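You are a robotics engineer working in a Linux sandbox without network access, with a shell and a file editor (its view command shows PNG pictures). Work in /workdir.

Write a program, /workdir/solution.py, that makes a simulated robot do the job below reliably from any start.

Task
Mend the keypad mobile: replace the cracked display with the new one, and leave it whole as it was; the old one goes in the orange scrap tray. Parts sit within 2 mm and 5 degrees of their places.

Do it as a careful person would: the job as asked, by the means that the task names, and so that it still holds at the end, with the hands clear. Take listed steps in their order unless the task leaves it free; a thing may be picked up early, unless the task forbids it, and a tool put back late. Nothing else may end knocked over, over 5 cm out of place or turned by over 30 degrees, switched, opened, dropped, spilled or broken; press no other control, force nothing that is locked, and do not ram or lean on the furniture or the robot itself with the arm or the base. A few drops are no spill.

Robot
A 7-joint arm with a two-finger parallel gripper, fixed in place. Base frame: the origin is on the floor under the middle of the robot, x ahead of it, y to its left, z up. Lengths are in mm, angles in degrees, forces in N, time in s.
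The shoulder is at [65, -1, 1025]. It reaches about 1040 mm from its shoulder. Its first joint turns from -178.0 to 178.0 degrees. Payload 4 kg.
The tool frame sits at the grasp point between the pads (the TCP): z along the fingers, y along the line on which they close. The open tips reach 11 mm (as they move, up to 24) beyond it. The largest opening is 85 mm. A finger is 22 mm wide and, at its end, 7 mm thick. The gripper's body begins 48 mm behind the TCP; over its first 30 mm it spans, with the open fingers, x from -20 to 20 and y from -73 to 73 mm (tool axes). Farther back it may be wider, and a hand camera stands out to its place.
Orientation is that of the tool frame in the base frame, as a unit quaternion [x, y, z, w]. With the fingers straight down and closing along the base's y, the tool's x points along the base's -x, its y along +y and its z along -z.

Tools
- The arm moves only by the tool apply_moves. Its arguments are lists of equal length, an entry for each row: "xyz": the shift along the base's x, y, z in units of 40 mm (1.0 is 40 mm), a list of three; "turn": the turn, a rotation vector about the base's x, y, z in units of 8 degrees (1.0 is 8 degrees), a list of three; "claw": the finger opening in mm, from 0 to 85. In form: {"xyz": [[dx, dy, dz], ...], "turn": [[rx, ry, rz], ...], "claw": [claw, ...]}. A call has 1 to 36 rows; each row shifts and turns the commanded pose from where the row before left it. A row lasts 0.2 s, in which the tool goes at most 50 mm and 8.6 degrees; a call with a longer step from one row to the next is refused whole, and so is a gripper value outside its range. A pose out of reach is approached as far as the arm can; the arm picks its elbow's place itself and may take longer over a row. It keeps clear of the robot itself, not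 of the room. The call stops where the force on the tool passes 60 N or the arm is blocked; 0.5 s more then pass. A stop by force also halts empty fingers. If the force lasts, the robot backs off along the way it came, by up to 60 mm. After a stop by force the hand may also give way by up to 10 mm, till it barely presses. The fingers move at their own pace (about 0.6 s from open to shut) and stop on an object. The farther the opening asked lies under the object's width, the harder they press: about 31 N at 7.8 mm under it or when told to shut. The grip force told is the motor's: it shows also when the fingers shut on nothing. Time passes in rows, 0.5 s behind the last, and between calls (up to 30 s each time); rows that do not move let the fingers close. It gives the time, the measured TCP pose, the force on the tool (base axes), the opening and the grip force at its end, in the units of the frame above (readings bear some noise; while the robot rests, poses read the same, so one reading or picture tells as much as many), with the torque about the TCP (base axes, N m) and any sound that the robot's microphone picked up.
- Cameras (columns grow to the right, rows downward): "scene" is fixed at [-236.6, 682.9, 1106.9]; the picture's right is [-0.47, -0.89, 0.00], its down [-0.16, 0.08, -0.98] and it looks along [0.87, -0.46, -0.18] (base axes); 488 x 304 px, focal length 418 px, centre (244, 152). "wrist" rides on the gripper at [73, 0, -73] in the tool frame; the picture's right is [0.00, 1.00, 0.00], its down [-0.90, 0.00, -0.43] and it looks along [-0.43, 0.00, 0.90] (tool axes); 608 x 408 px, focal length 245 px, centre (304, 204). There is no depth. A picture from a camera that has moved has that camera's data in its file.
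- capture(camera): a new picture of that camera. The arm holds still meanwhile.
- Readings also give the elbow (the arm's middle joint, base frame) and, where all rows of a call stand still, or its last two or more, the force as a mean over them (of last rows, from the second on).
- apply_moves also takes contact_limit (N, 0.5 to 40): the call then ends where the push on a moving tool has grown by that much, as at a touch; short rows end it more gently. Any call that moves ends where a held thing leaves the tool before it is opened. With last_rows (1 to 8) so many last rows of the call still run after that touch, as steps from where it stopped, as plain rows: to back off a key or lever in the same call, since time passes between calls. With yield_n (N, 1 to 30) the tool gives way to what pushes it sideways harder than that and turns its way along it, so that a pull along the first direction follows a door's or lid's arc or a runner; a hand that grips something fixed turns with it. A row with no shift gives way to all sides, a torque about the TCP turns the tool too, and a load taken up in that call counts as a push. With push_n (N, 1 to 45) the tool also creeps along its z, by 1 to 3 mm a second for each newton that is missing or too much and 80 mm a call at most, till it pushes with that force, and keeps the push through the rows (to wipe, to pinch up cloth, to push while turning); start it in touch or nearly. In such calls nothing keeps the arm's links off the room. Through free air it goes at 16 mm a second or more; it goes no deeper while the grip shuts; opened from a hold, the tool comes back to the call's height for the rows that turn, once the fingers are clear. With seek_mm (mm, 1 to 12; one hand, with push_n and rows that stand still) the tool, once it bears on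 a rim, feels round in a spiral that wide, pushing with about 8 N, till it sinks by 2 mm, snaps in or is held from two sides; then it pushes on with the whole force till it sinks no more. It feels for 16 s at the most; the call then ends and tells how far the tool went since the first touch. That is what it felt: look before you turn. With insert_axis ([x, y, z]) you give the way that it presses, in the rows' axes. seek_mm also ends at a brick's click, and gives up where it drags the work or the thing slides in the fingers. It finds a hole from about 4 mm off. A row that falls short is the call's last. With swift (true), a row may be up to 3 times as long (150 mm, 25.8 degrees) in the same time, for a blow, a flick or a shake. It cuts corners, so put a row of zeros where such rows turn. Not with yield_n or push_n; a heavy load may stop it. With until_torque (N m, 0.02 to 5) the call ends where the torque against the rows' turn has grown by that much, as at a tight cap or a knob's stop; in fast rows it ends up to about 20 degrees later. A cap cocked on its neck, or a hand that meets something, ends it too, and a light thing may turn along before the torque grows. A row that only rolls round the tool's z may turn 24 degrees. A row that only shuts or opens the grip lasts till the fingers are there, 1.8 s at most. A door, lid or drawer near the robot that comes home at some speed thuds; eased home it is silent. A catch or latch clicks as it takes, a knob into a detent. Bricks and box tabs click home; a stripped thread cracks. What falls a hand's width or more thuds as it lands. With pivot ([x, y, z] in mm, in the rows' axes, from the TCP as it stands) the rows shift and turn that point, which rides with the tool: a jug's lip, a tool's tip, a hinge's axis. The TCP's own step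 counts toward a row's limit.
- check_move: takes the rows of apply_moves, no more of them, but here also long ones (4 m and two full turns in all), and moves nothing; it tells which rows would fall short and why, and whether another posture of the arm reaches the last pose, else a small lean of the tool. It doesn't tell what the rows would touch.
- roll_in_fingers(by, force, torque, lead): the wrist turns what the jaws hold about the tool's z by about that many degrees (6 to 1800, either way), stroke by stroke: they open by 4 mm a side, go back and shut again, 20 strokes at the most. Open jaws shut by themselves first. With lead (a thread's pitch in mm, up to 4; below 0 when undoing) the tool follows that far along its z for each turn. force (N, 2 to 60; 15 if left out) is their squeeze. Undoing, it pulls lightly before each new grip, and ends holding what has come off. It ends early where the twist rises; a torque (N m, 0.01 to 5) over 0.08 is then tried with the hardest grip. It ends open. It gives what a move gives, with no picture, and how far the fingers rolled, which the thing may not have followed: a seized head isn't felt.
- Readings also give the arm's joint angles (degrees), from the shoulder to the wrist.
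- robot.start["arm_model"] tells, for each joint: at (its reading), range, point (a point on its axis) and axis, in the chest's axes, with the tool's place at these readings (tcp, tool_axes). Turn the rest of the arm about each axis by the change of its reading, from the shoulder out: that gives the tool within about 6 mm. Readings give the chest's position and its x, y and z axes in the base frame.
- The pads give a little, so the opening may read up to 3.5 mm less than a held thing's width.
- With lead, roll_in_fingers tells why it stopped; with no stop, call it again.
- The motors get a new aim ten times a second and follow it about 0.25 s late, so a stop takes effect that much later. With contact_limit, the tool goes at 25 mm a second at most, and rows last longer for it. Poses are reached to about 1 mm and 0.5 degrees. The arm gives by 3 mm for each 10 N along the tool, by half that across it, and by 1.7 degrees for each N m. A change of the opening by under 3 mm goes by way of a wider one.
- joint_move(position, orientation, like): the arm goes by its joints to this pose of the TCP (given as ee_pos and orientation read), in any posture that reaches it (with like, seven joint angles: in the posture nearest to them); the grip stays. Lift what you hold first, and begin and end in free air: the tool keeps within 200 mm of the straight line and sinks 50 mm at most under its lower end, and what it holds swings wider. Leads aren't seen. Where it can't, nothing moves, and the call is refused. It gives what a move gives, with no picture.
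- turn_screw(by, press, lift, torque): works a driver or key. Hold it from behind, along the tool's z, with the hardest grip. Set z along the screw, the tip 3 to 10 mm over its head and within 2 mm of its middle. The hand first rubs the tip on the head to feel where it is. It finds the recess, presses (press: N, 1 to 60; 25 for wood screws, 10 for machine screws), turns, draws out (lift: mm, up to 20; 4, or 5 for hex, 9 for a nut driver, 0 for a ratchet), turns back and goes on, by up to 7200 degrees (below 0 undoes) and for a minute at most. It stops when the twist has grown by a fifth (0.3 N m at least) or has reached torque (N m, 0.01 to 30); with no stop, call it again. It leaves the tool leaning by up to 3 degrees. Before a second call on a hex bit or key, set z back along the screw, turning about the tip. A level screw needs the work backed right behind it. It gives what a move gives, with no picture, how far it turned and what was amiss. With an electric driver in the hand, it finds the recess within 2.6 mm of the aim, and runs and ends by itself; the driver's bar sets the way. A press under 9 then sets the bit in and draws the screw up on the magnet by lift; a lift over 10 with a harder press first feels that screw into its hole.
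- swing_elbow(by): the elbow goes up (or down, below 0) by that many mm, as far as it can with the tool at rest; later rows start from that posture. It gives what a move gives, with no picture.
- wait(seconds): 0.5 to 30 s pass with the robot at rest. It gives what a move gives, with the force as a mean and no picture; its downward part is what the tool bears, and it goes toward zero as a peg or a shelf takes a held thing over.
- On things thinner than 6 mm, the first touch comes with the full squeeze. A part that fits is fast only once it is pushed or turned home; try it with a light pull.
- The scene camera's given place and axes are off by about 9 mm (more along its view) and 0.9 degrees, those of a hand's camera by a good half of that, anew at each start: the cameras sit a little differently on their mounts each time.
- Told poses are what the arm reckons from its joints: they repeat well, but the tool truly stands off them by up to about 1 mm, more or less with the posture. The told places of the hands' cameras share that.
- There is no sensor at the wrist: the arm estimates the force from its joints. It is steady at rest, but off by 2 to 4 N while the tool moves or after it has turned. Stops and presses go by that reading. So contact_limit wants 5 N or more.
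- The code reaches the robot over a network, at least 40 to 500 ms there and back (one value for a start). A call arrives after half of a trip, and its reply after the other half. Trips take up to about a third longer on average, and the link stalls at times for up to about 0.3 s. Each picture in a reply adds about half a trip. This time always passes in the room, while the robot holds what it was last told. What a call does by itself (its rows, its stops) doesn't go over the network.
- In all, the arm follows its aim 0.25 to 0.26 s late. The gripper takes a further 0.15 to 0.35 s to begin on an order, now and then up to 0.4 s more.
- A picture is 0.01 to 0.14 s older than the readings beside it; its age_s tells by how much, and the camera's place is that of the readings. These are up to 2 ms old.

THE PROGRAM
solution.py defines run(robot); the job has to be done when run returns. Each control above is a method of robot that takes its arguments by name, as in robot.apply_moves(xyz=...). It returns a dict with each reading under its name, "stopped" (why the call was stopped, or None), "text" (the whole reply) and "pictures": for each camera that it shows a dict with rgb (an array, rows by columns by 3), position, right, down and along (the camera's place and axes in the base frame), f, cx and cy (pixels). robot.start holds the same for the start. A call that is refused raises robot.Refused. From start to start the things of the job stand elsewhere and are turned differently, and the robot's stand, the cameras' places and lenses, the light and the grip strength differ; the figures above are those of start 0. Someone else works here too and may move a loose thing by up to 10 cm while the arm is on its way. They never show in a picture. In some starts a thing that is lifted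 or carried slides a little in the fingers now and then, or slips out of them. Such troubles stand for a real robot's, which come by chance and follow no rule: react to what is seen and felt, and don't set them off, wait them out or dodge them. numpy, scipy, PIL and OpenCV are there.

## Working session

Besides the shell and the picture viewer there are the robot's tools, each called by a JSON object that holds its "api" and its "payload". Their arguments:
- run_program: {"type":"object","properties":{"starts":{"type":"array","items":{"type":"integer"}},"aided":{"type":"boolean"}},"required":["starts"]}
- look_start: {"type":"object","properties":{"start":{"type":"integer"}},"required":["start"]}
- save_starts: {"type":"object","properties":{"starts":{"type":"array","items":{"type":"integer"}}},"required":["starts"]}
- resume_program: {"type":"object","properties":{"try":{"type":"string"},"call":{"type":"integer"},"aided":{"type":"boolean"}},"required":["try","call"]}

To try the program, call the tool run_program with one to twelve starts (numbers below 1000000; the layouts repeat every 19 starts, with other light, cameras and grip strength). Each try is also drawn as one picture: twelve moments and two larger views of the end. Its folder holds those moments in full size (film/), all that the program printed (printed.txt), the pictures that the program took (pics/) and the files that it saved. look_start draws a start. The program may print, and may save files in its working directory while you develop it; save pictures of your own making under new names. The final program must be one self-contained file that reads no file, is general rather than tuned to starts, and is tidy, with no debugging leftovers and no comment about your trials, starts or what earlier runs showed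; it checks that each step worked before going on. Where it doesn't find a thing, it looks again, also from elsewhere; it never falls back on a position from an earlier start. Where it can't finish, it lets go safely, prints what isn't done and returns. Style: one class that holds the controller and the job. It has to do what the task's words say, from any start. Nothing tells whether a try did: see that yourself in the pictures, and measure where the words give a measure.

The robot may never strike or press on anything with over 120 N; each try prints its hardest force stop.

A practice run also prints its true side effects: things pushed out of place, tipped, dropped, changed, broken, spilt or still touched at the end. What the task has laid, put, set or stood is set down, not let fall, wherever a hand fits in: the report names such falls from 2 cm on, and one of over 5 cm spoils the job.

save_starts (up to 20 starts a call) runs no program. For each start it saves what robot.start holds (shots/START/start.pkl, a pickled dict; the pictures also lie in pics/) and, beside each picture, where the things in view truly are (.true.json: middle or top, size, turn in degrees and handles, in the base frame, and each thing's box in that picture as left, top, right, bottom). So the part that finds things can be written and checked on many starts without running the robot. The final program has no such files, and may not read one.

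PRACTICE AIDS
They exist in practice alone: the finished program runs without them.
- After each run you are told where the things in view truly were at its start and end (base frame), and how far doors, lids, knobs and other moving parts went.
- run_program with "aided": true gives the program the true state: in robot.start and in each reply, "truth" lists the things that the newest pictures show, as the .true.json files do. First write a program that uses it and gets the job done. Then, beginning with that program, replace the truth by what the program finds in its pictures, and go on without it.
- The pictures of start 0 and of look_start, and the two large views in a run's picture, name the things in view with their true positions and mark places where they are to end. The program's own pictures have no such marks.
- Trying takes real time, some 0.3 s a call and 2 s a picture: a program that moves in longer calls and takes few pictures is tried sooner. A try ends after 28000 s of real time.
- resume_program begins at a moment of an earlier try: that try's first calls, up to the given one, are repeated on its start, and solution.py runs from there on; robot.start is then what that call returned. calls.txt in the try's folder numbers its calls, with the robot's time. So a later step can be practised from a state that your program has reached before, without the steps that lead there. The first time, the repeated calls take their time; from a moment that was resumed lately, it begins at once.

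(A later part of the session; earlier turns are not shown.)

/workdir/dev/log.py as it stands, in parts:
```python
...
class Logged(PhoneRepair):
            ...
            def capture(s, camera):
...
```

{"api": "run_program", "payload": {"starts": [5001,300,301,302,303,304,305,306,307,308,309,310]}}

```text
start 5001: the program ran to its end; ended at 953 s after 670 calls; force stops 0; side effects: none; picture: runs/037_start5001/film.png
truly, at the start (base frame, mm): new display middle [466.0, 271.0, 815.0], turned -51.0 degrees; keypad phone middle [364.0, 392.0, 821.0], turned -45.0 degrees; black keypad middle [345.0, 412.0, 827.0], turned -45.0 degrees; red front cover middle [364.0, 392.0, 827.0], turned -45.0 degrees; cracked display middle [383.0, 374.0, 826.0], turned -45.0 degrees; scrap top [573.0, 177.0, 804.0], turned -45.0 degrees
truly, at the end (base frame, mm): new display middle [382.0, 374.0, 826.0], turned -45.0 degrees; keypad phone middle [364.0, 392.0, 821.0], turned -45.0 degrees; black keypad middle [345.0, 412.0, 827.0], turned -45.0 degrees; red front cover middle [364.0, 392.0, 827.0], turned -45.0 degrees; cracked display middle [574.0, 178.0, 806.0], turned -45.0 degrees; scrap top [572.0, 177.0, 804.0], turned -45.0 degrees; keypad phone leaflet middle [476.0, 505.0, 933.0], turned -45.0 degrees; display rest middle [466.0, 271.0, 806.0], turned -51.0 degrees; orange scrap tray middle [572.0, 177.0, 811.0], turned -45.0 degrees; screen warmer middle [643.0, 629.0, 839.0], turned 135.0 degrees; warmer plug middle [721.0, 339.0, 844.0], turned 135.0 degrees; warmer cord middle [753.0, 441.0, 817.0]
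The cover slipped out of the fingers.
The fingers missed the cover.
The fingers missed the cover.
The fingers missed the cover.
The fingers missed the cover.
The fingers missed the cover.
The fingers missed the cover.
The fingers missed the cover.
The fingers missed the cover.
The fingers missed the cover.
The fingers missed the cover.
The fingers missed the cover.
The fingers missed the cover.
The fingers missed the cover.
The fingers missed the cover.
The display is replaced and the phone is closed.

start 300: the program ran to its end; ended at 372 s after 332 calls; force stops 0; side effects: none; picture: runs/037_start300/film.png
truly, at the start (base frame, mm): new display middle [544.0, 298.0, 815.0], turned -45.0 degrees; keypad phone middle [470.0, 428.0, 821.0], turned -45.0 degrees; black keypad middle [451.0, 447.0, 827.0], turned -45.0 degrees; red front cover middle [470.0, 428.0, 827.0], turned -45.0 degrees; cracked display middle [489.0, 409.0, 826.0], turned -45.0 degrees; scrap top [679.0, 212.0, 804.0], turned -45.0 degrees
truly, at the end (base frame, mm): new display middle [489.0, 409.0, 826.0], turned -45.0 degrees; keypad phone middle [470.0, 428.0, 821.0], turned -45.0 degrees; black keypad middle [451.0, 447.0, 827.0], turned -45.0 degrees; red front cover middle [471.0, 428.0, 827.0], turned -46.0 degrees; cracked display middle [679.0, 213.0, 806.0], turned -44.0 degrees; keypad phone leaflet middle [577.0, 536.0, 933.0], turned -44.0 degrees; display rest middle [544.0, 298.0, 806.0], turned -45.0 degrees; orange scrap tray middle [678.0, 212.0, 811.0], turned -45.0 degrees; screen warmer middle [750.0, 665.0, 839.0], turned 135.0 degrees
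truly, parts that move: glass cleaner trigger turns from 0 (shut) to 20 (open) degrees: -0 at the start, -0 to -0 on the way, -0 at the end
The display is replaced and the phone is closed.

start 301: the program ran to its end; ended at 318 s after 308 calls; force stops 0; side effects: none; picture: runs/037_start301/film.png
truly, at the start (base frame, mm): new display middle [412.0, 378.0, 815.0], turned -72.0 degrees; keypad phone middle [329.0, 499.0, 821.0], turned -45.0 degrees; black keypad middle [310.0, 518.0, 827.0], turned -45.0 degrees; red front cover middle [329.0, 499.0, 827.0], turned -45.0 degrees; cracked display middle [347.0, 480.0, 826.0], turned -45.0 degrees; scrap top [537.0, 283.0, 804.0], turned -45.0 degrees; orange scrap tray middle [537.0, 283.0, 811.0], turned -45.0 degrees; display rest middle [412.0, 378.0, 806.0], turned -72.0 degrees; glass cleaner trigger middle [801.0, 369.0, 1025.0], turned to -0.0 degrees (shut 0.0, open 20.0); warmer plug middle [686.0, 445.0, 844.0], turned 135.0 degrees
truly, at the end (base frame, mm): new display middle [347.0, 480.0, 826.0], turned -45.0 degrees; keypad phone middle [329.0, 499.0, 821.0], turned -45.0 degrees; black keypad middle [310.0, 518.0, 827.0], turned -45.0 degrees; red front cover middle [329.0, 499.0, 827.0], turned -45.0 degrees; cracked display middle [536.0, 282.0, 806.0], turned -45.0 degrees; scrap top [536.0, 281.0, 804.0], turned -45.0 degrees; keypad phone leaflet middle [426.0, 614.0, 933.0], turned -45.0 degrees; display rest middle [412.0, 378.0, 806.0], turned -72.0 degrees; orange scrap tray middle [536.0, 281.0, 811.0], turned -45.0 degrees; screen warmer middle [608.0, 735.0, 839.0], turned 135.0 degrees
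truly, parts that move: glass cleaner trigger turns from 0 (shut) to 20 (open) degrees: -0 at the start, -0 to -0 on the way, -0 at the end
The display is replaced and the phone is closed.

start 302: the program ran to its end; ended at 364 s after 297 calls; force stops 0; side effects: none; picture: runs/037_start302/film.png
truly, at the start (base frame, mm): new display middle [637.0, 261.0, 815.0], turned -43.0 degrees; keypad phone middle [541.0, 428.0, 821.0], turned -45.0 degrees; black keypad middle [522.0, 447.0, 827.0], turned -45.0 degrees; red front cover middle [541.0, 428.0, 827.0], turned -45.0 degrees; cracked display middle [559.0, 409.0, 826.0], turned -45.0 degrees; scrap top [750.0, 212.0, 804.0], turned -45.0 degrees
truly, at the end (base frame, mm): new display middle [559.0, 409.0, 826.0], turned -45.0 degrees; keypad phone middle [541.0, 428.0, 821.0], turned -45.0 degrees; black keypad middle [522.0, 447.0, 827.0], turned -45.0 degrees; red front cover middle [541.0, 428.0, 827.0], turned -45.0 degrees; cracked display middle [750.0, 212.0, 806.0], turned -41.0 degrees; scrap top [751.0, 214.0, 804.0], turned -45.0 degrees; keypad phone leaflet middle [653.0, 540.0, 933.0], turned -45.0 degrees; display rest middle [637.0, 261.0, 806.0], turned -43.0 degrees; orange scrap tray middle [751.0, 214.0, 811.0], turned -45.0 degrees; screen warmer middle [820.0, 665.0, 839.0], turned 135.0 degrees; warmer plug middle [898.0, 375.0, 844.0], turned 135.0 degrees; warmer cord middle [930.0, 476.0, 817.0]
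truly, parts that move: glass cleaner trigger turns from 0 (shut) to 20 (open) degrees: -0 at the start, -0 to -0 on the way, -0 at the end
The display is replaced and the phone is closed.

start 303: the program ran to its end; ended at 414 s after 291 calls; force stops 0; side effects: none; picture: runs/037_start303/film.png
truly, at the start (base frame, mm): new display middle [540.0, 389.0, 815.0], turned -28.0 degrees; keypad phone middle [435.0, 534.0, 821.0], turned -45.0 degrees; black keypad middle [416.0, 553.0, 827.0], turned -45.0 degrees; red front cover middle [435.0, 534.0, 827.0], turned -45.0 degrees; cracked display middle [453.0, 515.0, 826.0], turned -45.0 degrees; scrap top [643.0, 318.0, 804.0], turned -45.0 degrees; display rest middle [540.0, 389.0, 806.0], turned -28.0 degrees; orange scrap tray middle [643.0, 318.0, 811.0], turned -45.0 degrees
truly, at the end (base frame, mm): new display middle [454.0, 516.0, 826.0], turned -45.0 degrees; keypad phone middle [435.0, 534.0, 821.0], turned -45.0 degrees; black keypad middle [416.0, 553.0, 827.0], turned -45.0 degrees; red front cover middle [435.0, 534.0, 827.0], turned -45.0 degrees; cracked display middle [641.0, 319.0, 806.0], turned -45.0 degrees; scrap top [642.0, 316.0, 804.0], turned -45.0 degrees; keypad phone leaflet middle [535.0, 653.0, 933.0], turned -46.0 degrees; display rest middle [540.0, 389.0, 806.0], turned -28.0 degrees; orange scrap tray middle [642.0, 316.0, 811.0], turned -45.0 degrees; screen warmer middle [714.0, 771.0, 839.0], turned 135.0 degrees
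truly, parts that move: glass cleaner trigger turns from 0 (shut) to 20 (open) degrees: -0 at the start, -0 to -0 on the way, -0 at the end
The display is replaced and the phone is closed.

start 304: the program ran to its end; ended at 359 s after 291 calls; force stops 0; side effects: none; picture: runs/037_start304/film.png
truly, at the start (base frame, mm): new display middle [605.0, 236.0, 815.0], turned -57.0 degrees; keypad phone middle [506.0, 392.0, 821.0], turned -45.0 degrees; black keypad middle [486.0, 412.0, 827.0], turned -45.0 degrees; red front cover middle [506.0, 392.0, 827.0], turned -45.0 degrees; cracked display middle [524.0, 374.0, 826.0], turned -45.0 degrees; scrap top [714.0, 177.0, 804.0], turned -45.0 degrees; keypad phone leaflet middle [618.0, 505.0, 933.0], turned -45.0 degrees; display rest middle [605.0, 236.0, 806.0], turned -57.0 degrees
truly, at the end (base frame, mm): new display middle [524.0, 374.0, 826.0], turned -45.0 degrees; keypad phone middle [506.0, 392.0, 821.0], turned -45.0 degrees; black keypad middle [486.0, 412.0, 827.0], turned -45.0 degrees; red front cover middle [506.0, 392.0, 827.0], turned -45.0 degrees; cracked display middle [716.0, 179.0, 806.0], turned -45.0 degrees; scrap top [716.0, 178.0, 804.0], turned -45.0 degrees; keypad phone leaflet middle [618.0, 505.0, 933.0], turned -45.0 degrees; display rest middle [605.0, 236.0, 806.0], turned -57.0 degrees; orange scrap tray middle [716.0, 178.0, 811.0], turned -45.0 degrees; screen warmer middle [785.0, 629.0, 839.0], turned 135.0 degrees; warmer plug middle [863.0, 339.0, 844.0], turned 135.0 degrees; warmer cord middle [895.0, 441.0, 817.0]
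truly, parts that move: glass cleaner trigger turns from 0 (shut) to 20 (open) degrees: -0 at the start, -0 to -0 on the way, -0 at the end
The cover slipped out of the fingers.
The display is replaced and the phone is closed.

start 305: the program ran to its end; ended at 328 s after 300 calls; force stops 0; side effects: none; picture: runs/037_start305/film.png
truly, at the start (base frame, mm): new display middle [539.0, 265.0, 815.0], turned -62.0 degrees; keypad phone middle [435.0, 392.0, 821.0], turned -45.0 degrees; black keypad middle [416.0, 412.0, 827.0], turned -45.0 degrees; red front cover middle [435.0, 392.0, 827.0], turned -45.0 degrees; cracked display middle [453.0, 374.0, 826.0], turned -45.0 degrees; scrap top [643.0, 177.0, 804.0], turned -45.0 degrees
truly, at the end (base frame, mm): new display middle [453.0, 374.0, 826.0], turned -45.0 degrees; keypad phone middle [435.0, 392.0, 821.0], turned -45.0 degrees; black keypad middle [416.0, 412.0, 827.0], turned -45.0 degrees; red front cover middle [435.0, 392.0, 827.0], turned -45.0 degrees; cracked display middle [642.0, 176.0, 806.0], turned -45.0 degrees; scrap top [642.0, 175.0, 804.0], turned -45.0 degrees; keypad phone leaflet middle [547.0, 505.0, 933.0], turned -45.0 degrees; display rest middle [539.0, 265.0, 806.0], turned -62.0 degrees; orange scrap tray middle [642.0, 175.0, 811.0], turned -45.0 degrees; screen warmer middle [714.0, 629.0, 839.0], turned 135.0 degrees; warmer plug middle [792.0, 339.0, 844.0], turned 135.0 degrees; warmer cord middle [824.0, 441.0, 817.0]
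The display is replaced and the phone is closed.

start 306: the program ran to its end; ended at 336 s after 295 calls; force stops 0; side effects: none; picture: runs/037_start306/film.png
truly, at the start (base frame, mm): new display middle [663.0, 361.0, 815.0], turned -40.0 degrees; keypad phone middle [541.0, 499.0, 821.0], turned -45.0 degrees; black keypad middle [522.0, 518.0, 827.0], turned -45.0 degrees; red front cover middle [541.0, 499.0, 827.0], turned -45.0 degrees; cracked display middle [559.0, 480.0, 826.0], turned -45.0 degrees; scrap top [750.0, 283.0, 804.0], turned -45.0 degrees; display rest middle [663.0, 361.0, 806.0], turned -40.0 degrees
truly, at the end (base frame, mm): new display middle [559.0, 480.0, 826.0], turned -45.0 degrees; keypad phone middle [541.0, 499.0, 821.0], turned -45.0 degrees; black keypad middle [522.0, 518.0, 827.0], turned -45.0 degrees; red front cover middle [541.0, 499.0, 827.0], turned -45.0 degrees; cracked display middle [754.0, 287.0, 806.0], turned -45.0 degrees; scrap top [753.0, 286.0, 804.0], turned -44.0 degrees; keypad phone leaflet middle [626.0, 631.0, 933.0], turned -45.0 degrees; display rest middle [663.0, 361.0, 806.0], turned -40.0 degrees; orange scrap tray middle [753.0, 286.0, 811.0], turned -44.0 degrees; warmer plug middle [898.0, 445.0, 844.0], turned 135.0 degrees
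truly, parts that move: glass cleaner trigger turns from 0 (shut) to 20 (open) degrees: -0 at the start, -0 to -0 on the way, -0 at the end
The display is replaced and the phone is closed.

start 307: the program ran to its end; ended at 2991 s after 2897 calls; force stops 0; side effects: none; picture: runs/037_start307/film.png
truly, at the start (base frame, mm): new display middle [511.0, 380.0, 815.0], turned -21.0 degrees; keypad phone middle [400.0, 499.0, 821.0], turned -45.0 degrees; black keypad middle [380.0, 518.0, 827.0], turned -45.0 degrees; red front cover middle [400.0, 499.0, 827.0], turned -45.0 degrees; cracked display middle [418.0, 480.0, 826.0], turned -45.0 degrees; scrap top [608.0, 283.0, 804.0], turned -45.0 degrees; orange scrap tray middle [608.0, 283.0, 811.0], turned -45.0 degrees; display rest middle [511.0, 380.0, 806.0], turned -21.0 degrees
truly, at the end (base frame, mm): new display middle [418.0, 480.0, 826.0], turned -45.0 degrees; keypad phone middle [400.0, 499.0, 821.0], turned -45.0 degrees; black keypad middle [385.0, 514.0, 827.0], turned -45.0 degrees; steel screen frame middle [418.0, 480.0, 827.0], turned -45.0 degrees; red front cover middle [400.0, 499.0, 829.0], turned -45.0 degrees; cracked display middle [605.0, 282.0, 806.0], turned -45.0 degrees; scrap top [606.0, 280.0, 804.0], turned -45.0 degrees; keypad phone leaflet middle [512.0, 611.0, 933.0], turned -45.0 degrees; display rest middle [511.0, 380.0, 806.0], turned -21.0 degrees; orange scrap tray middle [606.0, 280.0, 811.0], turned -45.0 degrees; screen warmer middle [679.0, 735.0, 839.0], turned 135.0 degrees
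truly, parts that move: glass cleaner trigger turns from 0 (shut) to 20 (open) degrees: -0 at the start, -0 to -0 on the way, -0 at the end
The frame slipped out of the fingers.
Stopped: the cover could not be brought to its place. Not done: snap the cover on, leave the phone whole.

start 308: the program ran to its end; ended at 512 s after 432 calls; force stops 0; side effects: none; picture: runs/037_start308/film.png
truly, at the start (base frame, mm): new display middle [466.0, 271.0, 815.0], turned -51.0 degrees; keypad phone middle [364.0, 392.0, 821.0], turned -45.0 degrees; black keypad middle [345.0, 412.0, 827.0], turned -45.0 degrees; red front cover middle [364.0, 392.0, 827.0], turned -45.0 degrees; cracked display middle [383.0, 374.0, 826.0], turned -45.0 degrees; scrap top [573.0, 177.0, 804.0], turned -45.0 degrees; keypad phone leaflet middle [476.0, 505.0, 933.0], turned -45.0 degrees; display rest middle [466.0, 271.0, 806.0], turned -51.0 degrees
truly, at the end (base frame, mm): new display middle [382.0, 374.0, 826.0], turned -45.0 degrees; keypad phone middle [364.0, 392.0, 821.0], turned -45.0 degrees; black keypad middle [345.0, 412.0, 827.0], turned -45.0 degrees; steel screen frame middle [383.0, 374.0, 827.0], turned -45.0 degrees; red front cover middle [364.0, 392.0, 827.0], turned -45.0 degrees; cracked display middle [576.0, 175.0, 806.0], turned -45.0 degrees; scrap top [577.0, 173.0, 804.0], turned -46.0 degrees; keypad phone leaflet middle [476.0, 505.0, 933.0], turned -45.0 degrees; display rest middle [466.0, 271.0, 806.0], turned -51.0 degrees; orange scrap tray middle [577.0, 173.0, 811.0], turned -46.0 degrees; screen warmer middle [643.0, 629.0, 839.0], turned 135.0 degrees
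truly, parts that move: glass cleaner trigger turns from 0 (shut) to 20 (open) degrees: -0 at the start, -0 to -0 on the way, -0 at the end
The frame slipped out of the fingers.
The fingers missed the frame.
The fingers missed the frame.
The cracked display slipped out of the fingers.
The fingers missed the cracked display.
The fingers missed the cracked display.
The display is replaced and the phone is closed.

start 309: the program ran to its end; ended at 341 s after 321 calls; force stops 0; side effects: none; picture: runs/037_start309/film.png
truly, at the start (base frame, mm): new display middle [571.0, 270.0, 815.0], turned -48.0 degrees; keypad phone middle [435.0, 392.0, 821.0], turned -45.0 degrees; black keypad middle [416.0, 412.0, 827.0], turned -45.0 degrees; red front cover middle [435.0, 392.0, 827.0], turned -45.0 degrees; cracked display middle [453.0, 374.0, 826.0], turned -45.0 degrees; scrap top [643.0, 177.0, 804.0], turned -45.0 degrees; keypad phone leaflet middle [547.0, 505.0, 933.0], turned -45.0 degrees
truly, at the end (base frame, mm): new display middle [453.0, 374.0, 826.0], turned -45.0 degrees; keypad phone middle [435.0, 392.0, 821.0], turned -45.0 degrees; black keypad middle [416.0, 412.0, 827.0], turned -45.0 degrees; red front cover middle [435.0, 392.0, 827.0], turned -45.0 degrees; cracked display middle [642.0, 176.0, 806.0], turned -45.0 degrees; scrap top [642.0, 175.0, 804.0], turned -45.0 degrees; keypad phone leaflet middle [547.0, 505.0, 933.0], turned -45.0 degrees; display rest middle [571.0, 270.0, 806.0], turned -48.0 degrees; orange scrap tray middle [642.0, 175.0, 811.0], turned -45.0 degrees; screen warmer middle [714.0, 629.0, 839.0], turned 135.0 degrees
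truly, parts that move: glass cleaner trigger turns from 0 (shut) to 20 (open) degrees: -0 at the start, -0 to -0 on the way, -0 at the end
The display is replaced and the phone is closed.

start 310: the program ran to its end; ended at 426 s after 296 calls; force stops 0; side effects: none; picture: runs/037_start310/film.png
truly, at the start (base frame, mm): new display middle [510.0, 180.0, 815.0], turned -41.0 degrees; keypad phone middle [435.0, 322.0, 821.0], turned -45.0 degrees; black keypad middle [416.0, 341.0, 827.0], turned -45.0 degrees; red front cover middle [435.0, 322.0, 827.0], turned -45.0 degrees; cracked display middle [453.0, 303.0, 826.0], turned -45.0 degrees; scrap top [643.0, 106.0, 804.0], turned -45.0 degrees
truly, at the end (base frame, mm): new display middle [453.0, 304.0, 826.0], turned -45.0 degrees; keypad phone middle [435.0, 322.0, 821.0], turned -45.0 degrees; black keypad middle [416.0, 341.0, 827.0], turned -45.0 degrees; red front cover middle [435.0, 322.0, 827.0], turned -45.0 degrees; cracked display middle [645.0, 109.0, 806.0], turned -45.0 degrees; scrap top [647.0, 109.0, 804.0], turned -45.0 degrees; keypad phone leaflet middle [555.0, 417.0, 933.0], turned -45.0 degrees; display rest middle [510.0, 180.0, 806.0], turned -41.0 degrees; orange scrap tray middle [647.0, 109.0, 811.0], turned -45.0 degrees; screen warmer middle [714.0, 559.0, 839.0], turned 135.0 degrees; warmer plug middle [792.0, 269.0, 844.0], turned 135.0 degrees; warmer cord middle [824.0, 370.0, 817.0]
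The display is replaced and the phone is closed.
```

View /workdir/runs/037_start307/film.png

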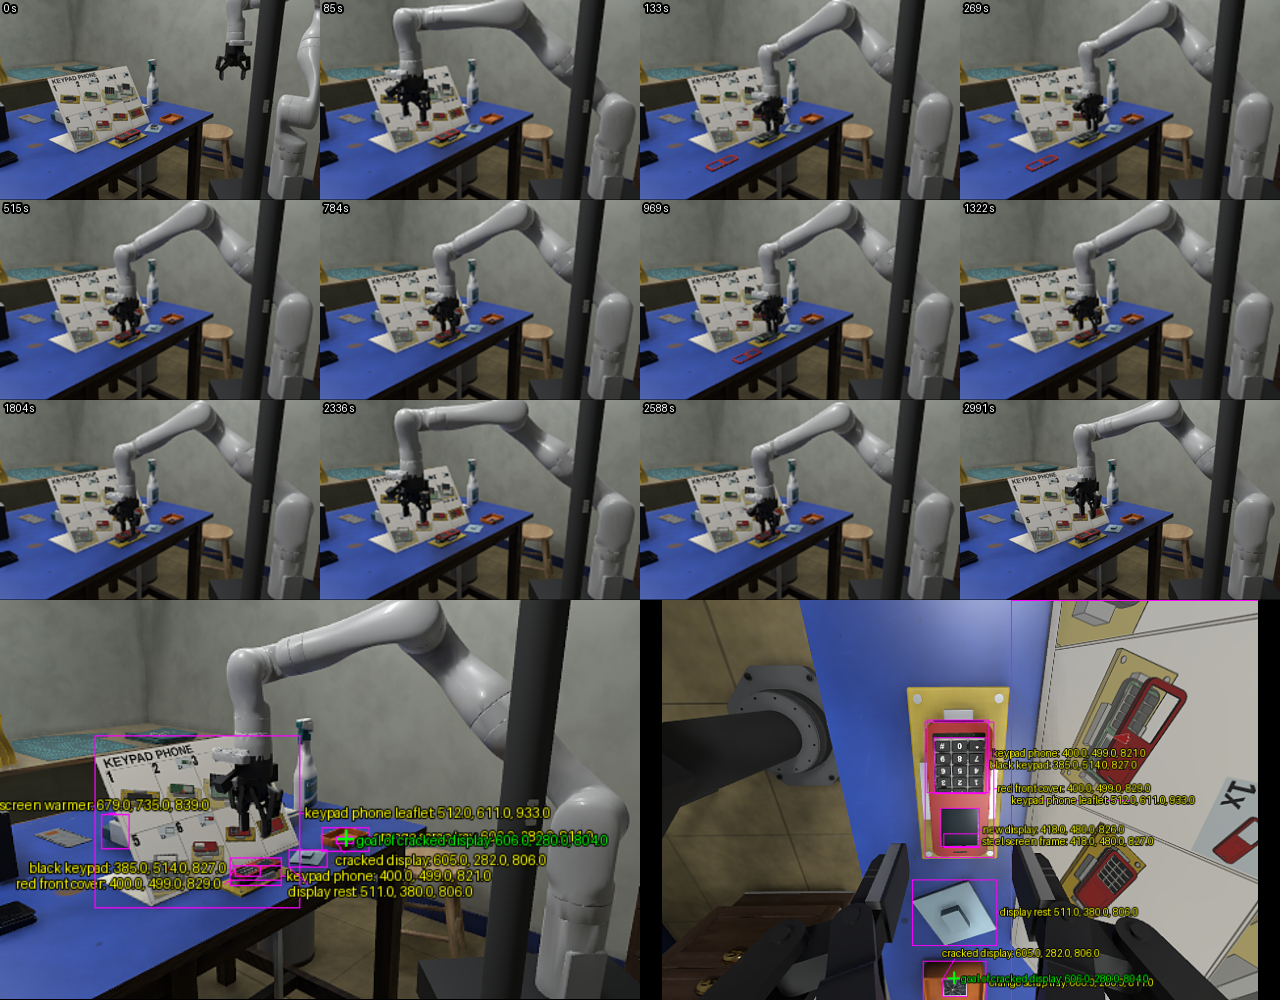

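```bash
cd /workdir && ls runs/037_start307 && ls runs/037_start307/pics | wc -l && head -c 1500 runs/037_start307/calls.txt; echo; cat dev/log.py; cat dev/f.sh; cat dev/mkres.py; cat dev/ed.py; ls dev
```

```text
calls.txt
film
film.png
pics
printed.txt
solution.py
706
1 1.1 s apply_moves
2 5.6 s joint_move
3 6.3 s apply_moves
4 6.4 s capture
5 7.3 s apply_moves
6 9.5 s joint_move
7 10.2 s apply_moves
8 10.3 s capture
9 12.5 s apply_moves
10 13.3 s apply_moves
11 13.3 s capture
12 14.8 s apply_moves
13 15.5 s apply_moves
14 15.6 s capture
15 18.1 s apply_moves
16 18.9 s apply_moves
17 18.9 s capture
18 20.5 s apply_moves
19 21.3 s apply_moves
20 21.3 s capture
21 23.7 s apply_moves
22 24.5 s apply_moves
23 24.5 s capture
24 26.3 s apply_moves
25 27.1 s apply_moves
26 27.1 s capture
27 28.1 s apply_moves
28 28.9 s apply_moves
29 28.9 s capture
30 29.8 s apply_moves
31 31.6 s apply_moves
32 32.4 s apply_moves
33 32.4 s capture
34 34.3 s apply_moves
35 35.1 s apply_moves
36 40.0 s apply_moves
37 40.7 s apply_moves
38 41.7 s apply_moves
39 44.2 s apply_moves
40 44.9 s apply_moves
41 45.0 s capture
42 46.0 s apply_moves
43 46.7 s apply_moves
44 46.8 s capture
45 59.5 s apply_moves
46 60.3 s apply_moves
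47 60.3 s capture
48 61.3 s apply_moves
49 62.1 s apply_moves
50 62.1 s capture
51 73.8 s apply_moves
52 74.5 s apply_moves
53 74.6 s capture
54 75.4 s apply_moves
55 76.1 s apply_moves
56 76.2 s capture
57 78.1 s apply_moves
58 78.8 s apply_moves
59 78.9 s capture
60 79.8 s apply_moves
61 80.6 s apply_moves
62 80.6 s capture
63 84.6 s apply_moves
64 85.3 s apply_moves
65 85.4 s capture
66 87.6 s apply_moves
67 88.3 s apply_moves
68 88.4 s capture
69 89.3 s apply_moves
70 90.1 s apply_moves
71 90.1 s capture
72 91.4 s apply_moves
73 92.3 s apply_m


# ---- development logging
import pickle, sys, inspect
np.set_printoptions(precision=1, suppress=True, linewidth=220, floatmode='fixed')
LOG = open('log.txt', 'w', buffering=1)
TN = {'red front cover': 'cover', 'steel screen frame': 'frame', 'cracked display': 'cracked', 'new display': 'new', 'orange scrap tray': 'tray', 'display rest': 'rest', 'black keypad': 'keypad', 'keypad phone': 'phone', 'keypad phone leaflet': 'leaflet'}
def six(T): return np.r_[T[:3, 3], turn_of(T)]
class Logged(PhoneRepair):
    calls = 0; known = {}
    def log(self, *a): print(self.calls, self.reply['clock'], *a, file=LOG)
    def rel(self, T): return None if T is None else six(T if self.bench is None else inv(self.bench) @ T)
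    def send(self, shifts, *a, **k):
        ok = super().send(shifts, *a, **k); self.calls += 1; o = self.reply
        who = '/'.join(f.function for f in inspect.stack(0)[1:6][::-1] if f.function not in ('move', '<lambda>', 'w', 'run', 'transfer', 'send'))
        extra = [l[:110] for l in o['text'].split('\n') if l.startswith(('heard', 'out of', 'stopped'))]
        F = np.array(o['wrist_force']) if self.bench is None else self.bench[:3, :3].T @ o['wrist_force']
        if not who.endswith('look') or extra: self.log('   .', who, self.rel(self.tool @ FINGERS_DOWN), 'F', F, 'w', o['width'], o['finger_force'], *extra)
        return ok
    scores = []
    def fit(self, *a):
        r = super().fit(*a); self.scores = self.scores + [r.score]
        if a[3] is FREE and r.score >= max(self.scores): self.free = self.rel(r.pose)
        return r
    def change_posture(self, *a):
        super().change_posture(*a); self.calls += 1; self.log('posture', self.reply['joint angles'])
    def look(self):
        real = self.robot; me = self
        class Tap:
            apply_moves = staticmethod(real.apply_moves)
            def capture(s, camera):
                o = real.capture(camera=camera); me.calls += 1
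                p = dict(o['pictures']['wrist'], ee_pos=me.reply['ee_pos'], orientation=me.reply['orientation'], width=me.reply['width'], truth=o.get('truth'))
                p['state'] = {k: v for k, v in vars(me).items() if k not in ('robot', 'reply')}
                pickle.dump(p, open(f'p_{me.calls:03d}_{inspect.stack(0)[3].function}.pkl', 'wb'))
                for t in o.get('truth') or []:
                    if t['name'] in TN:
                        key = (t['centre'], t['yaw'], t['tilt'])
                        if me.bench is not None and me.places and me.known.get(t['name']) != key:
                            me.known[t['name']] = key
                            me.log('      TRUE', TN[t['name']], me.rel(pose(t['centre']))[:3], 'yaw', t['yaw'] + 45, 'tilt', t['tilt'], t['foot_top_z'])
                return o
        self.robot = Tap()
        try: return super().look()
        finally: self.robot = real
def wrap(name):
    f = getattr(PhoneRepair, name, None)
    if f is None: return
    def w(self, *a, **k):
        r = f(self, *a, **k)
        r0 = r
        if isinstance(r, list): r = r[0] if r else None
        show = (self.rel(r.pose), r.shape, round(float(getattr(r,'score',0)),2)) if isinstance(r, SimpleNamespace) else self.rel(r) if isinstance(r, np.ndarray) and r.shape == (4, 4) else r
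        more = ['in hand', six(inv(FINGERS_DOWN) @ self.in_hand)] if name == 'check_hold' else ['err', np.round(self.camera_error * [1,1,1,1,1,1,100], 2), six(self.bench)] if name == 'adjust' else []
        if name in ('detect', 'check_hold'): more += ['score', np.round(sorted(self.scores)[::-1][:1], 2).tolist(), len(self.scores)]
        if name == 'detect': more += ['free', self.free]
        self.scores = []
        self.log(name.upper(), *[x for x in a if isinstance(x, str)], '->', show, *more)
        return r0
    setattr(Logged, name, w)
for n in 'adjust free_spot detect detect_tray pick check_hold make_fast is_aside is_in_tray nudge plan_grasp lay_out turn_over'.split(): wrap(n)
Job = Logged
def run(robot):
    Job(robot).run()
#!/bin/bash
X=${X:-"(travel|rise|look)(/send)? \[.*[0-9]$|descend(/send)? .*[0-9]$|IS_|FREE_SPOT|LAY_OUT|TURN_OVER"}
W=190 /workdir/dev/seg.sh /workdir/runs/$1 $2 $3 "$X" | sed -E 's/\/send//; s/\(array//; s/ score.*//; s/the force on the tool.*/force/; s/approached as far as the arm can//; s/(^[0-9]+ ).*\/([a-z_]+\/[a-z_]+ \[)/\1\2/'; echo
# mkres.py run call "python statements" : solution.py that resumes with the state of the first picture after the call
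import sys,glob,pickle,base64
r,call,code=sys.argv[1],int(sys.argv[2]),sys.argv[3]
f=[f for f in sorted(glob.glob(f'/workdir/runs/{r}/p_*.pkl')) if int(f.split('/p_')[1][:3])>call][0]
st=base64.b64encode(pickle.dumps(pickle.load(open(f,'rb'))['state'])).decode()
open('/workdir/solution.py','w').write(open('/workdir/dev/main.py').read()+open('/workdir/dev/log.py').read()+f'''
import base64
class Job(Logged):
    def run(self):
        vars(self).update(pickle.loads(base64.b64decode("{st}"))); self.aim = self.tool; self.known = {{}}
        try:
            {code}
        except RuntimeError as e: print(e)
        self.withdraw()
''')
import re
P='/workdir/dev/main.py'
def rep(a,b):
    s=open(P).read(); assert s.count(a)==1,(s.count(a),a); open(P,'w').write(s.replace(a,b))
def method(name,body):
    s=open(P).read()
    m=re.search(r'(?:    @\w+\n)?    def %s\(.*?(?=\n    def |\n    @|\n    # ---|\n\ndef )'%name,s,re.S); assert m,name
    open(P,'w').write(s[:m.start()]+(body.strip('\n')+'\n' if body.strip() else '')+s[m.end()+(0 if body.strip() else 1):])
base.py
cal.pkl
e.py
e1.py
e2.py
e3.py
e4.py
e5.py
e6.py
ed.py
f.sh
fb.pkl
final_check.py
fit1.py
fit2.py
flat.pkl
hard.pkl
hardpose.pkl
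holdres.pkl
holds.pkl
log.py
main.py
main_v1.py
main_v10.py
main_v11.py
main_v2.py
main_v3.py
main_v4.py
main_v5.py
main_v6.py
main_v7.py
main_v8.py
main_v9.py
mkres.py
mont.py
o1.py
off.py
seg.sh
sum.py
sum.sh
t1.py
t10.py
t11.py
t12.py
t13.py
t14.py
t15.py
t2.py
t20.py
t21.py
t22.py
t23.py
t24.py
t25.py
t26.py
t27.py
t28.py
t29.py
t3.py
t30.py
t31.py
t32.py
t33.py
t34.py
t35.py
t36.py
t4.py
t5.py
t6.py
t7.py
t8.py
t9.py
vis.py
x1.py
x2.py
x4.py
```

```bash
cd /workdir && cat dev/mont.py; ls runs/037_start307/pics | head -150 | grep png | tr '\n' ' '; cat > dev/mont2.py <<'E'
import sys,glob,cv2,numpy as np
r,a,b=sys.argv[1],int(sys.argv[2]),int(sys.argv[3])
x0,x1,y0,y1=map(int,(sys.argv[4] if len(sys.argv)>4 else '204,404,60,380').split(','))
cols=int(sys.argv[5]) if len(sys.argv)>5 else 8
z=float(sys.argv[6]) if len(sys.argv)>6 else 1
fs=sorted(glob.glob(f'/workdir/runs/{r}/pics/*_wrist.png'))[a:b]
T=[]
for f in fs:
    t=cv2.resize(cv2.imread(f)[y0:y1,x0:x1],None,fx=z,fy=z,interpolation=cv2.INTER_CUBIC); cv2.putText(t,f.split('/')[-1][:3],(2,14),0,0.5,(0,255,255),2); T.append(t)
while len(T)%cols: T.append(0*T[0])
cv2.imwrite('/tmp/m.png',np.vstack([np.hstack(T[i:i+cols]) for i in range(0,len(T),cols)]))
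E
python dev/mont2.py 037_start307 22 54
```

```text
import sys,pickle,cv2,numpy as np
# mont.py out cols scale [crop x0,y0,x1,y1 or -] files
out,cols,sc,crop=sys.argv[1],int(sys.argv[2]),float(sys.argv[3]),sys.argv[4]
I=[]
for f in sys.argv[5:]:
    im=pickle.load(open(f,'rb'))['rgb'][:,:,::-1] if f.endswith('pkl') else cv2.imread(f)
    if crop!='-':
        x0,y0,x1,y1=map(int,crop.split(',')); im=im[y0:y1,x0:x1]
    im=cv2.resize(np.ascontiguousarray(im),None,fx=sc,fy=sc,interpolation=cv2.INTER_CUBIC if sc>1 else cv2.INTER_AREA)
    cv2.putText(im,'/'.join(f.split('/')[-2:])[-40:],(3,12),0,0.4,(0,255,255),1)
    I.append(im)
h=max(i.shape[0] for i in I);w=max(i.shape[1] for i in I)
I=[np.pad(i,((0,h-i.shape[0]),(0,w-i.shape[1]),(0,0))) for i in I]
while len(I)%cols: I.append(I[0]*0)
cv2.imwrite(out,np.vstack([np.hstack(I[i:i+cols]) for i in range(0,len(I),cols)]))
000_scene.png 000_wrist.png 005_wrist.png 009_wrist.png 013_wrist.png 016_wrist.png 020_wrist.png 023_wrist.png 027_wrist.png 030_wrist.png 034_wrist.png 038_wrist.png 048_wrist.png 052_wrist.png 056_wrist.png 059_wrist.png 063_wrist.png 066_wrist.png 070_wrist.png 073_wrist.png 077_wrist.png 080_wrist.png 084_wrist.png 1003_wrist.png 1006_wrist.png 1021_wrist.png 1024_wrist.png 1033_wrist.png 1037_wrist.png 1040_wrist.png 1043_wrist.png 1054_wrist.png 1057_wrist.png 1072_wrist.png 1083_wrist.png 1093_wrist.png 109_wrist.png 1108_wrist.png 1123_wrist.png 1126_wrist.png 112_wrist.png 1137_wrist.png 1140_wrist.png 1153_wrist.png 1156_wrist.png 1165_wrist.png 116_wrist.png 1179_wrist.png 1196_wrist.png 119_wrist.png 1211_wrist.png 1223_wrist.png 1226_wrist.png 122_wrist.png 1236_wrist.png 1239_wrist.png 1242_wrist.png 1245_wrist.png 1257_wrist.png 1260_wrist.png 1276_wrist.png 1290_wrist.png 1303_wrist.png 1316_wrist.png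 1333_wrist.png 1337_wrist.png 1347_wrist.png 1350_wrist.png 1353_wrist.png 1373_wrist.png 1376_wrist.png 1387_wrist.png 1390_wrist.png 1404_wrist.png 1407_wrist.png 
```

View /tmp/m.png

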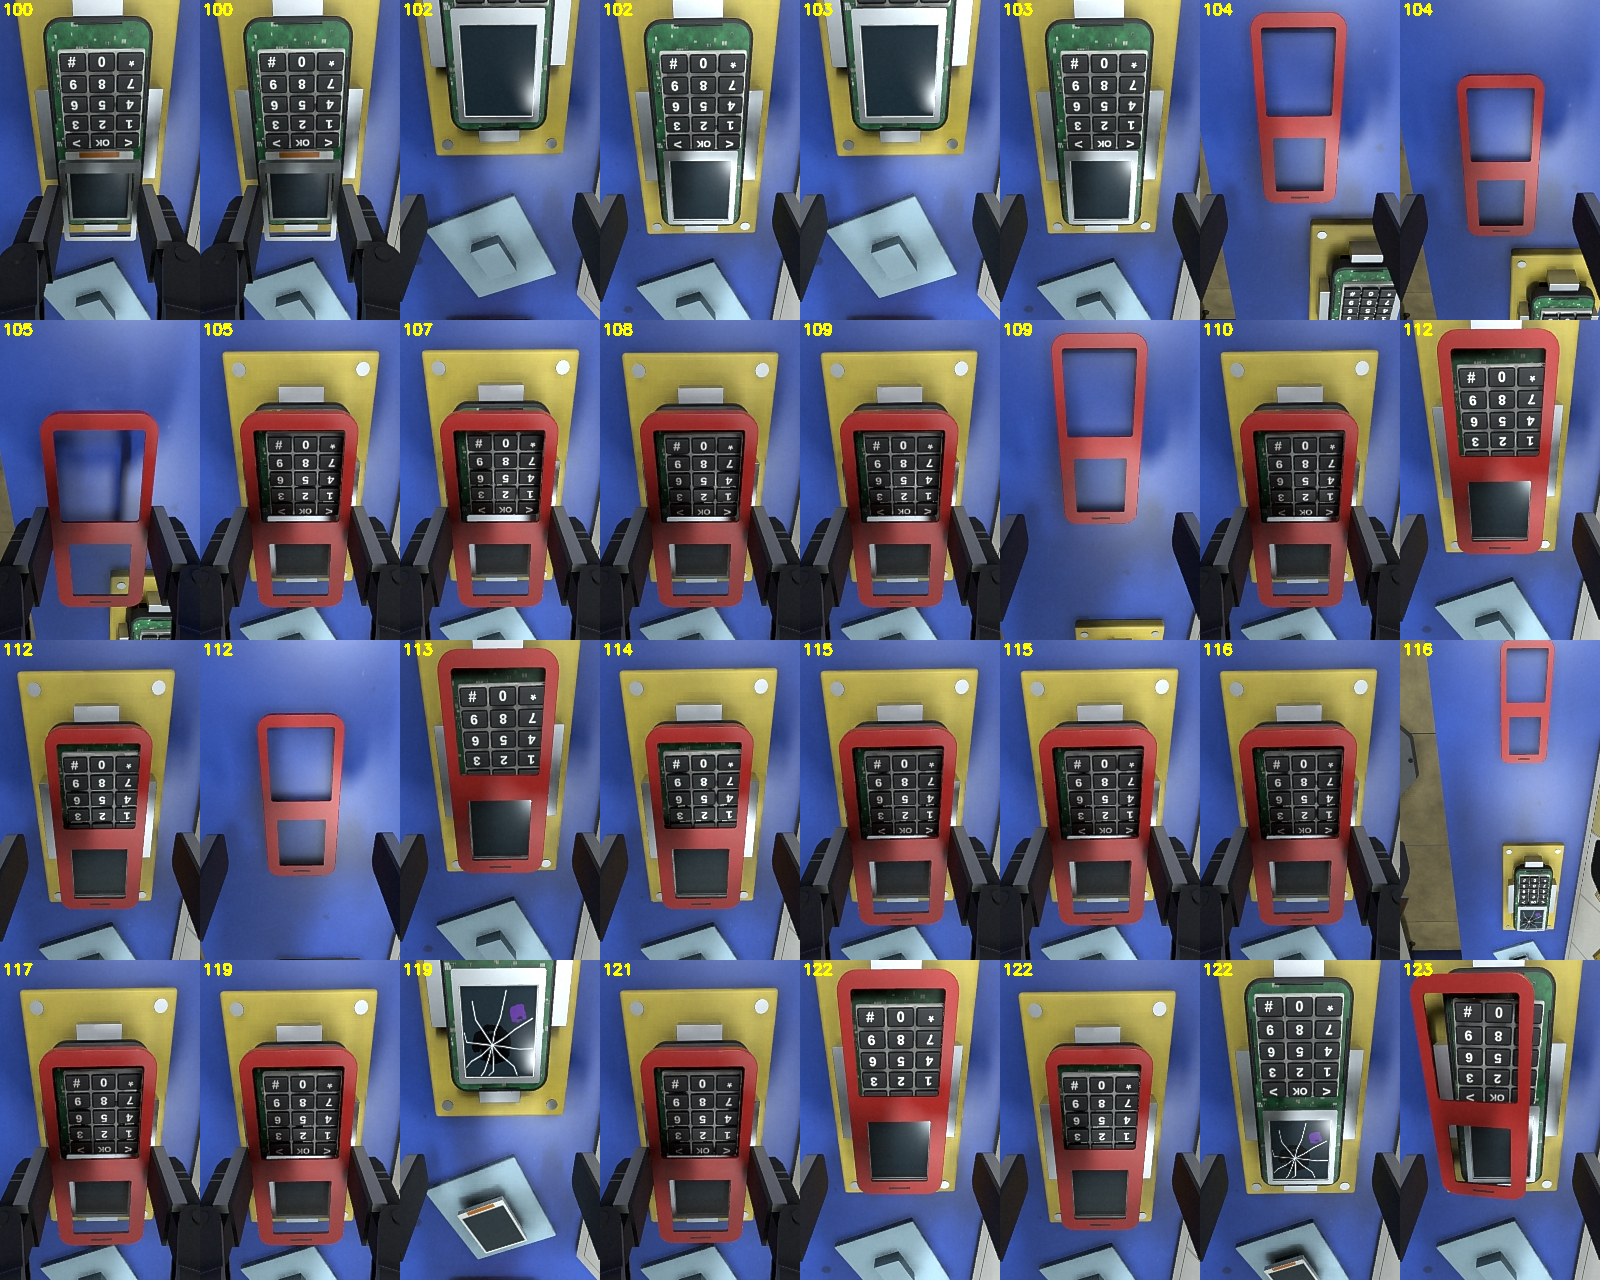

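```bash
cd /workdir && sed -i "s|fs=sorted(glob.glob(f'/workdir/runs/{r}/pics/\*_wrist.png'))\[a:b\]|num=lambda f:int(f.split('/')[-1].split('_')[0])\nfs=[f for f in sorted(glob.glob(f'/workdir/runs/{r}/pics/*_wrist.png'),key=num) if a<=num(f)<=b]|; s|f.split('/')\[-1\]\[:3\]|str(num(f))|" dev/mont2.py && python dev/mont2.py 037_start307 119 400 214,394,80,340 9 0.9
```

```text
(no output)
```

View /tmp/m.png

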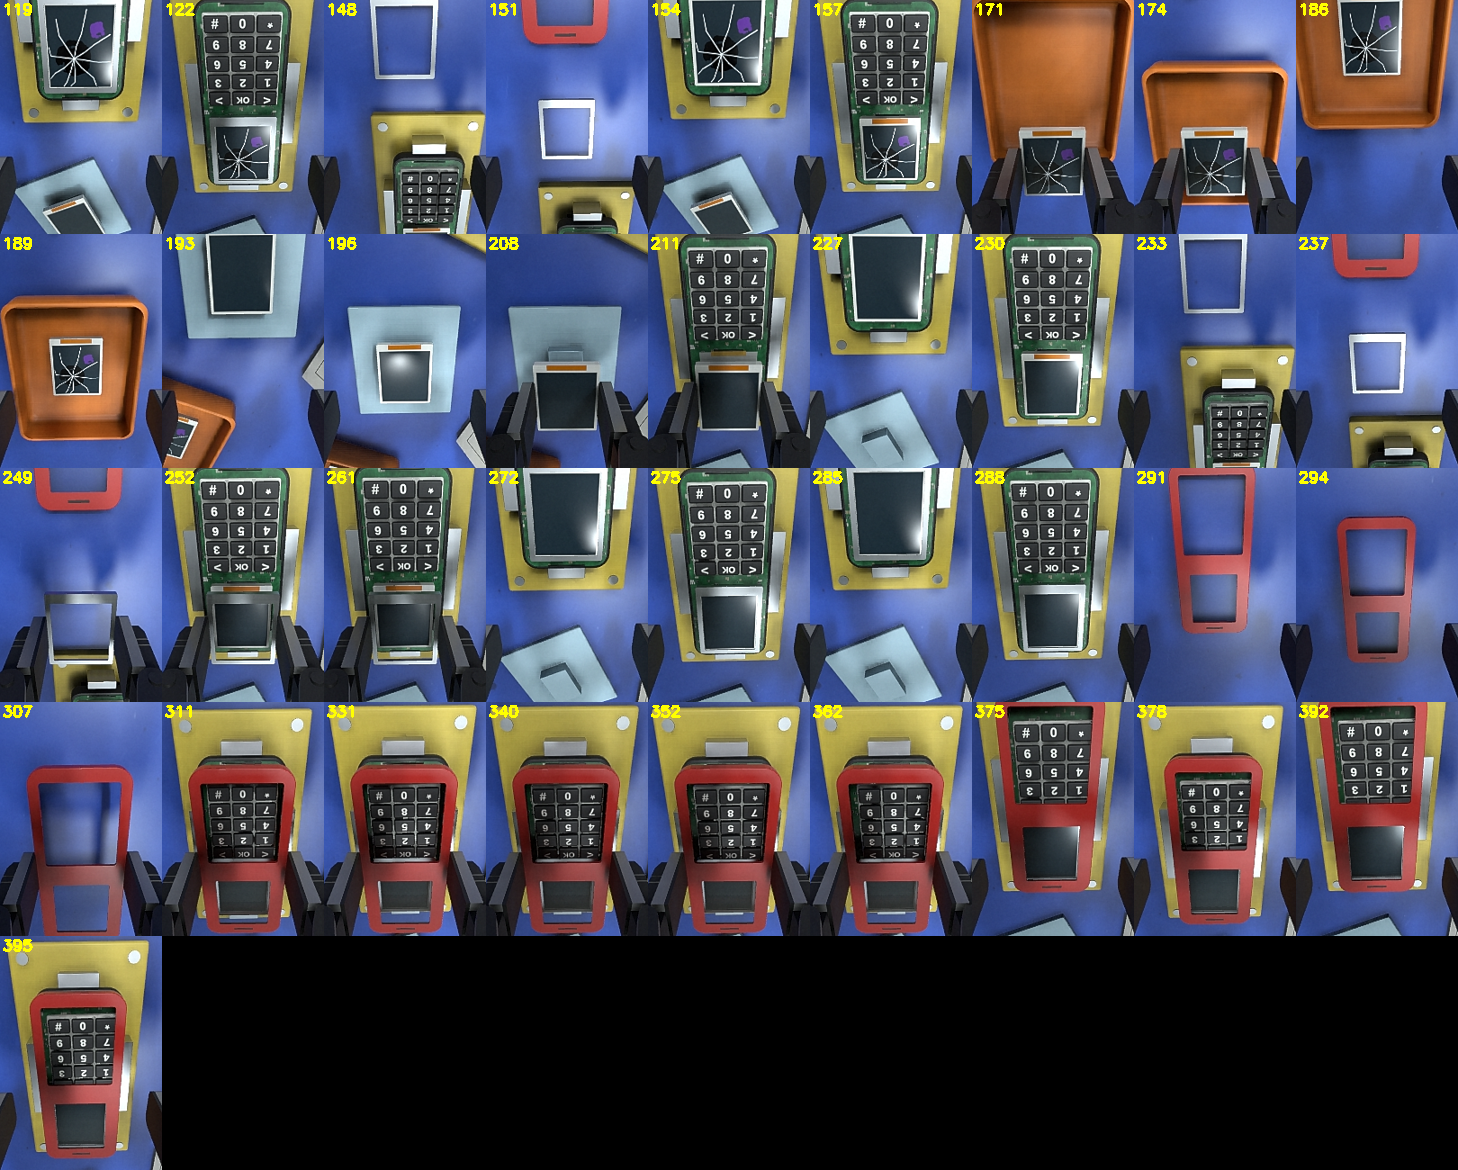

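```bash
cd /workdir && python dev/mont2.py 037_start307 307 340 224,384,120,340 4 2.4; grep -n capture runs/037_start307/calls.txt | sed -n 44,58p; sed -n 258,300p runs/037_start307/calls.txt | tr '\n' ';'; for n in 307 311 331; do cat runs/037_start307/pics/${n}_wrist.json | tr -d ' \n' | head -c 400; echo; done
```

```text
222:222 245.1 s capture
231:231 254.3 s capture
241:241 265.1 s capture
244:244 266.9 s capture
253:253 276.6 s capture
256:256 278.4 s capture
259:259 281.0 s capture
262:262 282.6 s capture
274:274 295.1 s capture
277:277 299.3 s capture
296:296 316.4 s capture
305:305 325.9 s capture
316:316 337.2 s capture
326:326 347.8 s capture
338:338 361.9 s capture
258 281.0 s apply_moves;259 281.0 s capture;260 281.8 s apply_moves;261 282.6 s apply_moves;262 282.6 s capture;263 284.1 s apply_moves;264 286.0 s apply_moves;265 286.8 s apply_moves;266 287.6 s apply_moves;267 288.5 s apply_moves;268 289.3 s apply_moves;269 290.6 s apply_moves;270 292.4 s apply_moves;271 293.6 s apply_moves;272 294.3 s apply_moves;273 295.1 s apply_moves;274 295.1 s capture;275 298.5 s apply_moves;276 299.3 s apply_moves;277 299.3 s capture;278 300.4 s apply_moves;279 301.2 s apply_moves;280 301.9 s apply_moves;281 302.7 s apply_moves;282 303.4 s apply_moves;283 304.2 s apply_moves;284 305.0 s apply_moves;285 305.7 s apply_moves;286 306.5 s apply_moves;287 307.2 s apply_moves;288 308.0 s apply_moves;289 308.8 s apply_moves;290 309.5 s apply_moves;291 311.3 s apply_moves;292 313.9 s apply_moves;293 314.8 s apply_moves;294 315.6 s apply_moves;295 316.3 s apply_moves;296 316.4 s capture;297 317.3 s apply_moves;298 318.1 s apply_moves;299 318.8 s apply_moves;300 320.8 s apply_moves;{"position":[165.0,712.2,940.2],"right":[0.7089,0.7053,0.0021],"down":[0.6358,-0.6404,0.4307],"along":[0.3052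,-0.304,-0.9025],"f":244.9,"cx":304.0,"cy":204.0,"age_s":0.024}
{"position":[345.7,552.3,940.8],"right":[0.7088,0.7054,0.0006],"down":[0.6366,-0.6399,0.4305],"along":[0.304,-0.3048,-0.9026],"f":244.9,"cx":304.0,"cy":204.0,"age_s":0.018}
{"position":[341.4,556.2,935.8],"right":[0.7093,0.7049,0.0043],"down":[0.6161,-0.6227,0.4825],"along":[0.3427,-0.3396,-0.8759],"f":244.9,"cx":304.0,"cy":204.0,"age_s":0.034}
```

View /tmp/m.png

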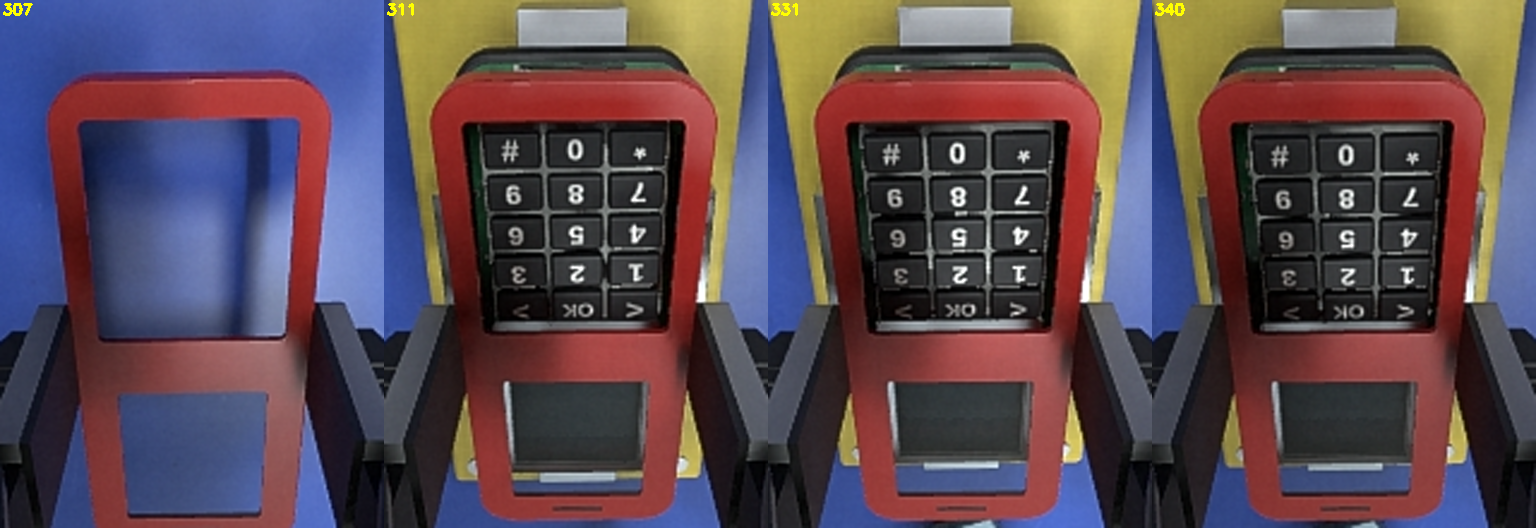

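```bash
cd /workdir && cat > solution.py <<'E'
def run(robot):
    o = robot.capture(camera="wrist")
    print(robot.start.get("ee_pos"), robot.start.get("width"), robot.start.get("finger_force"), [l for l in robot.start["text"].split("\n") if "heard" in l])
    for t in o["truth"]:
        if t["name"] in ("black keypad", "red front cover"):
            print({k: v for k, v in t.items() if k != "box"})
E
```

```text
(no output)
```

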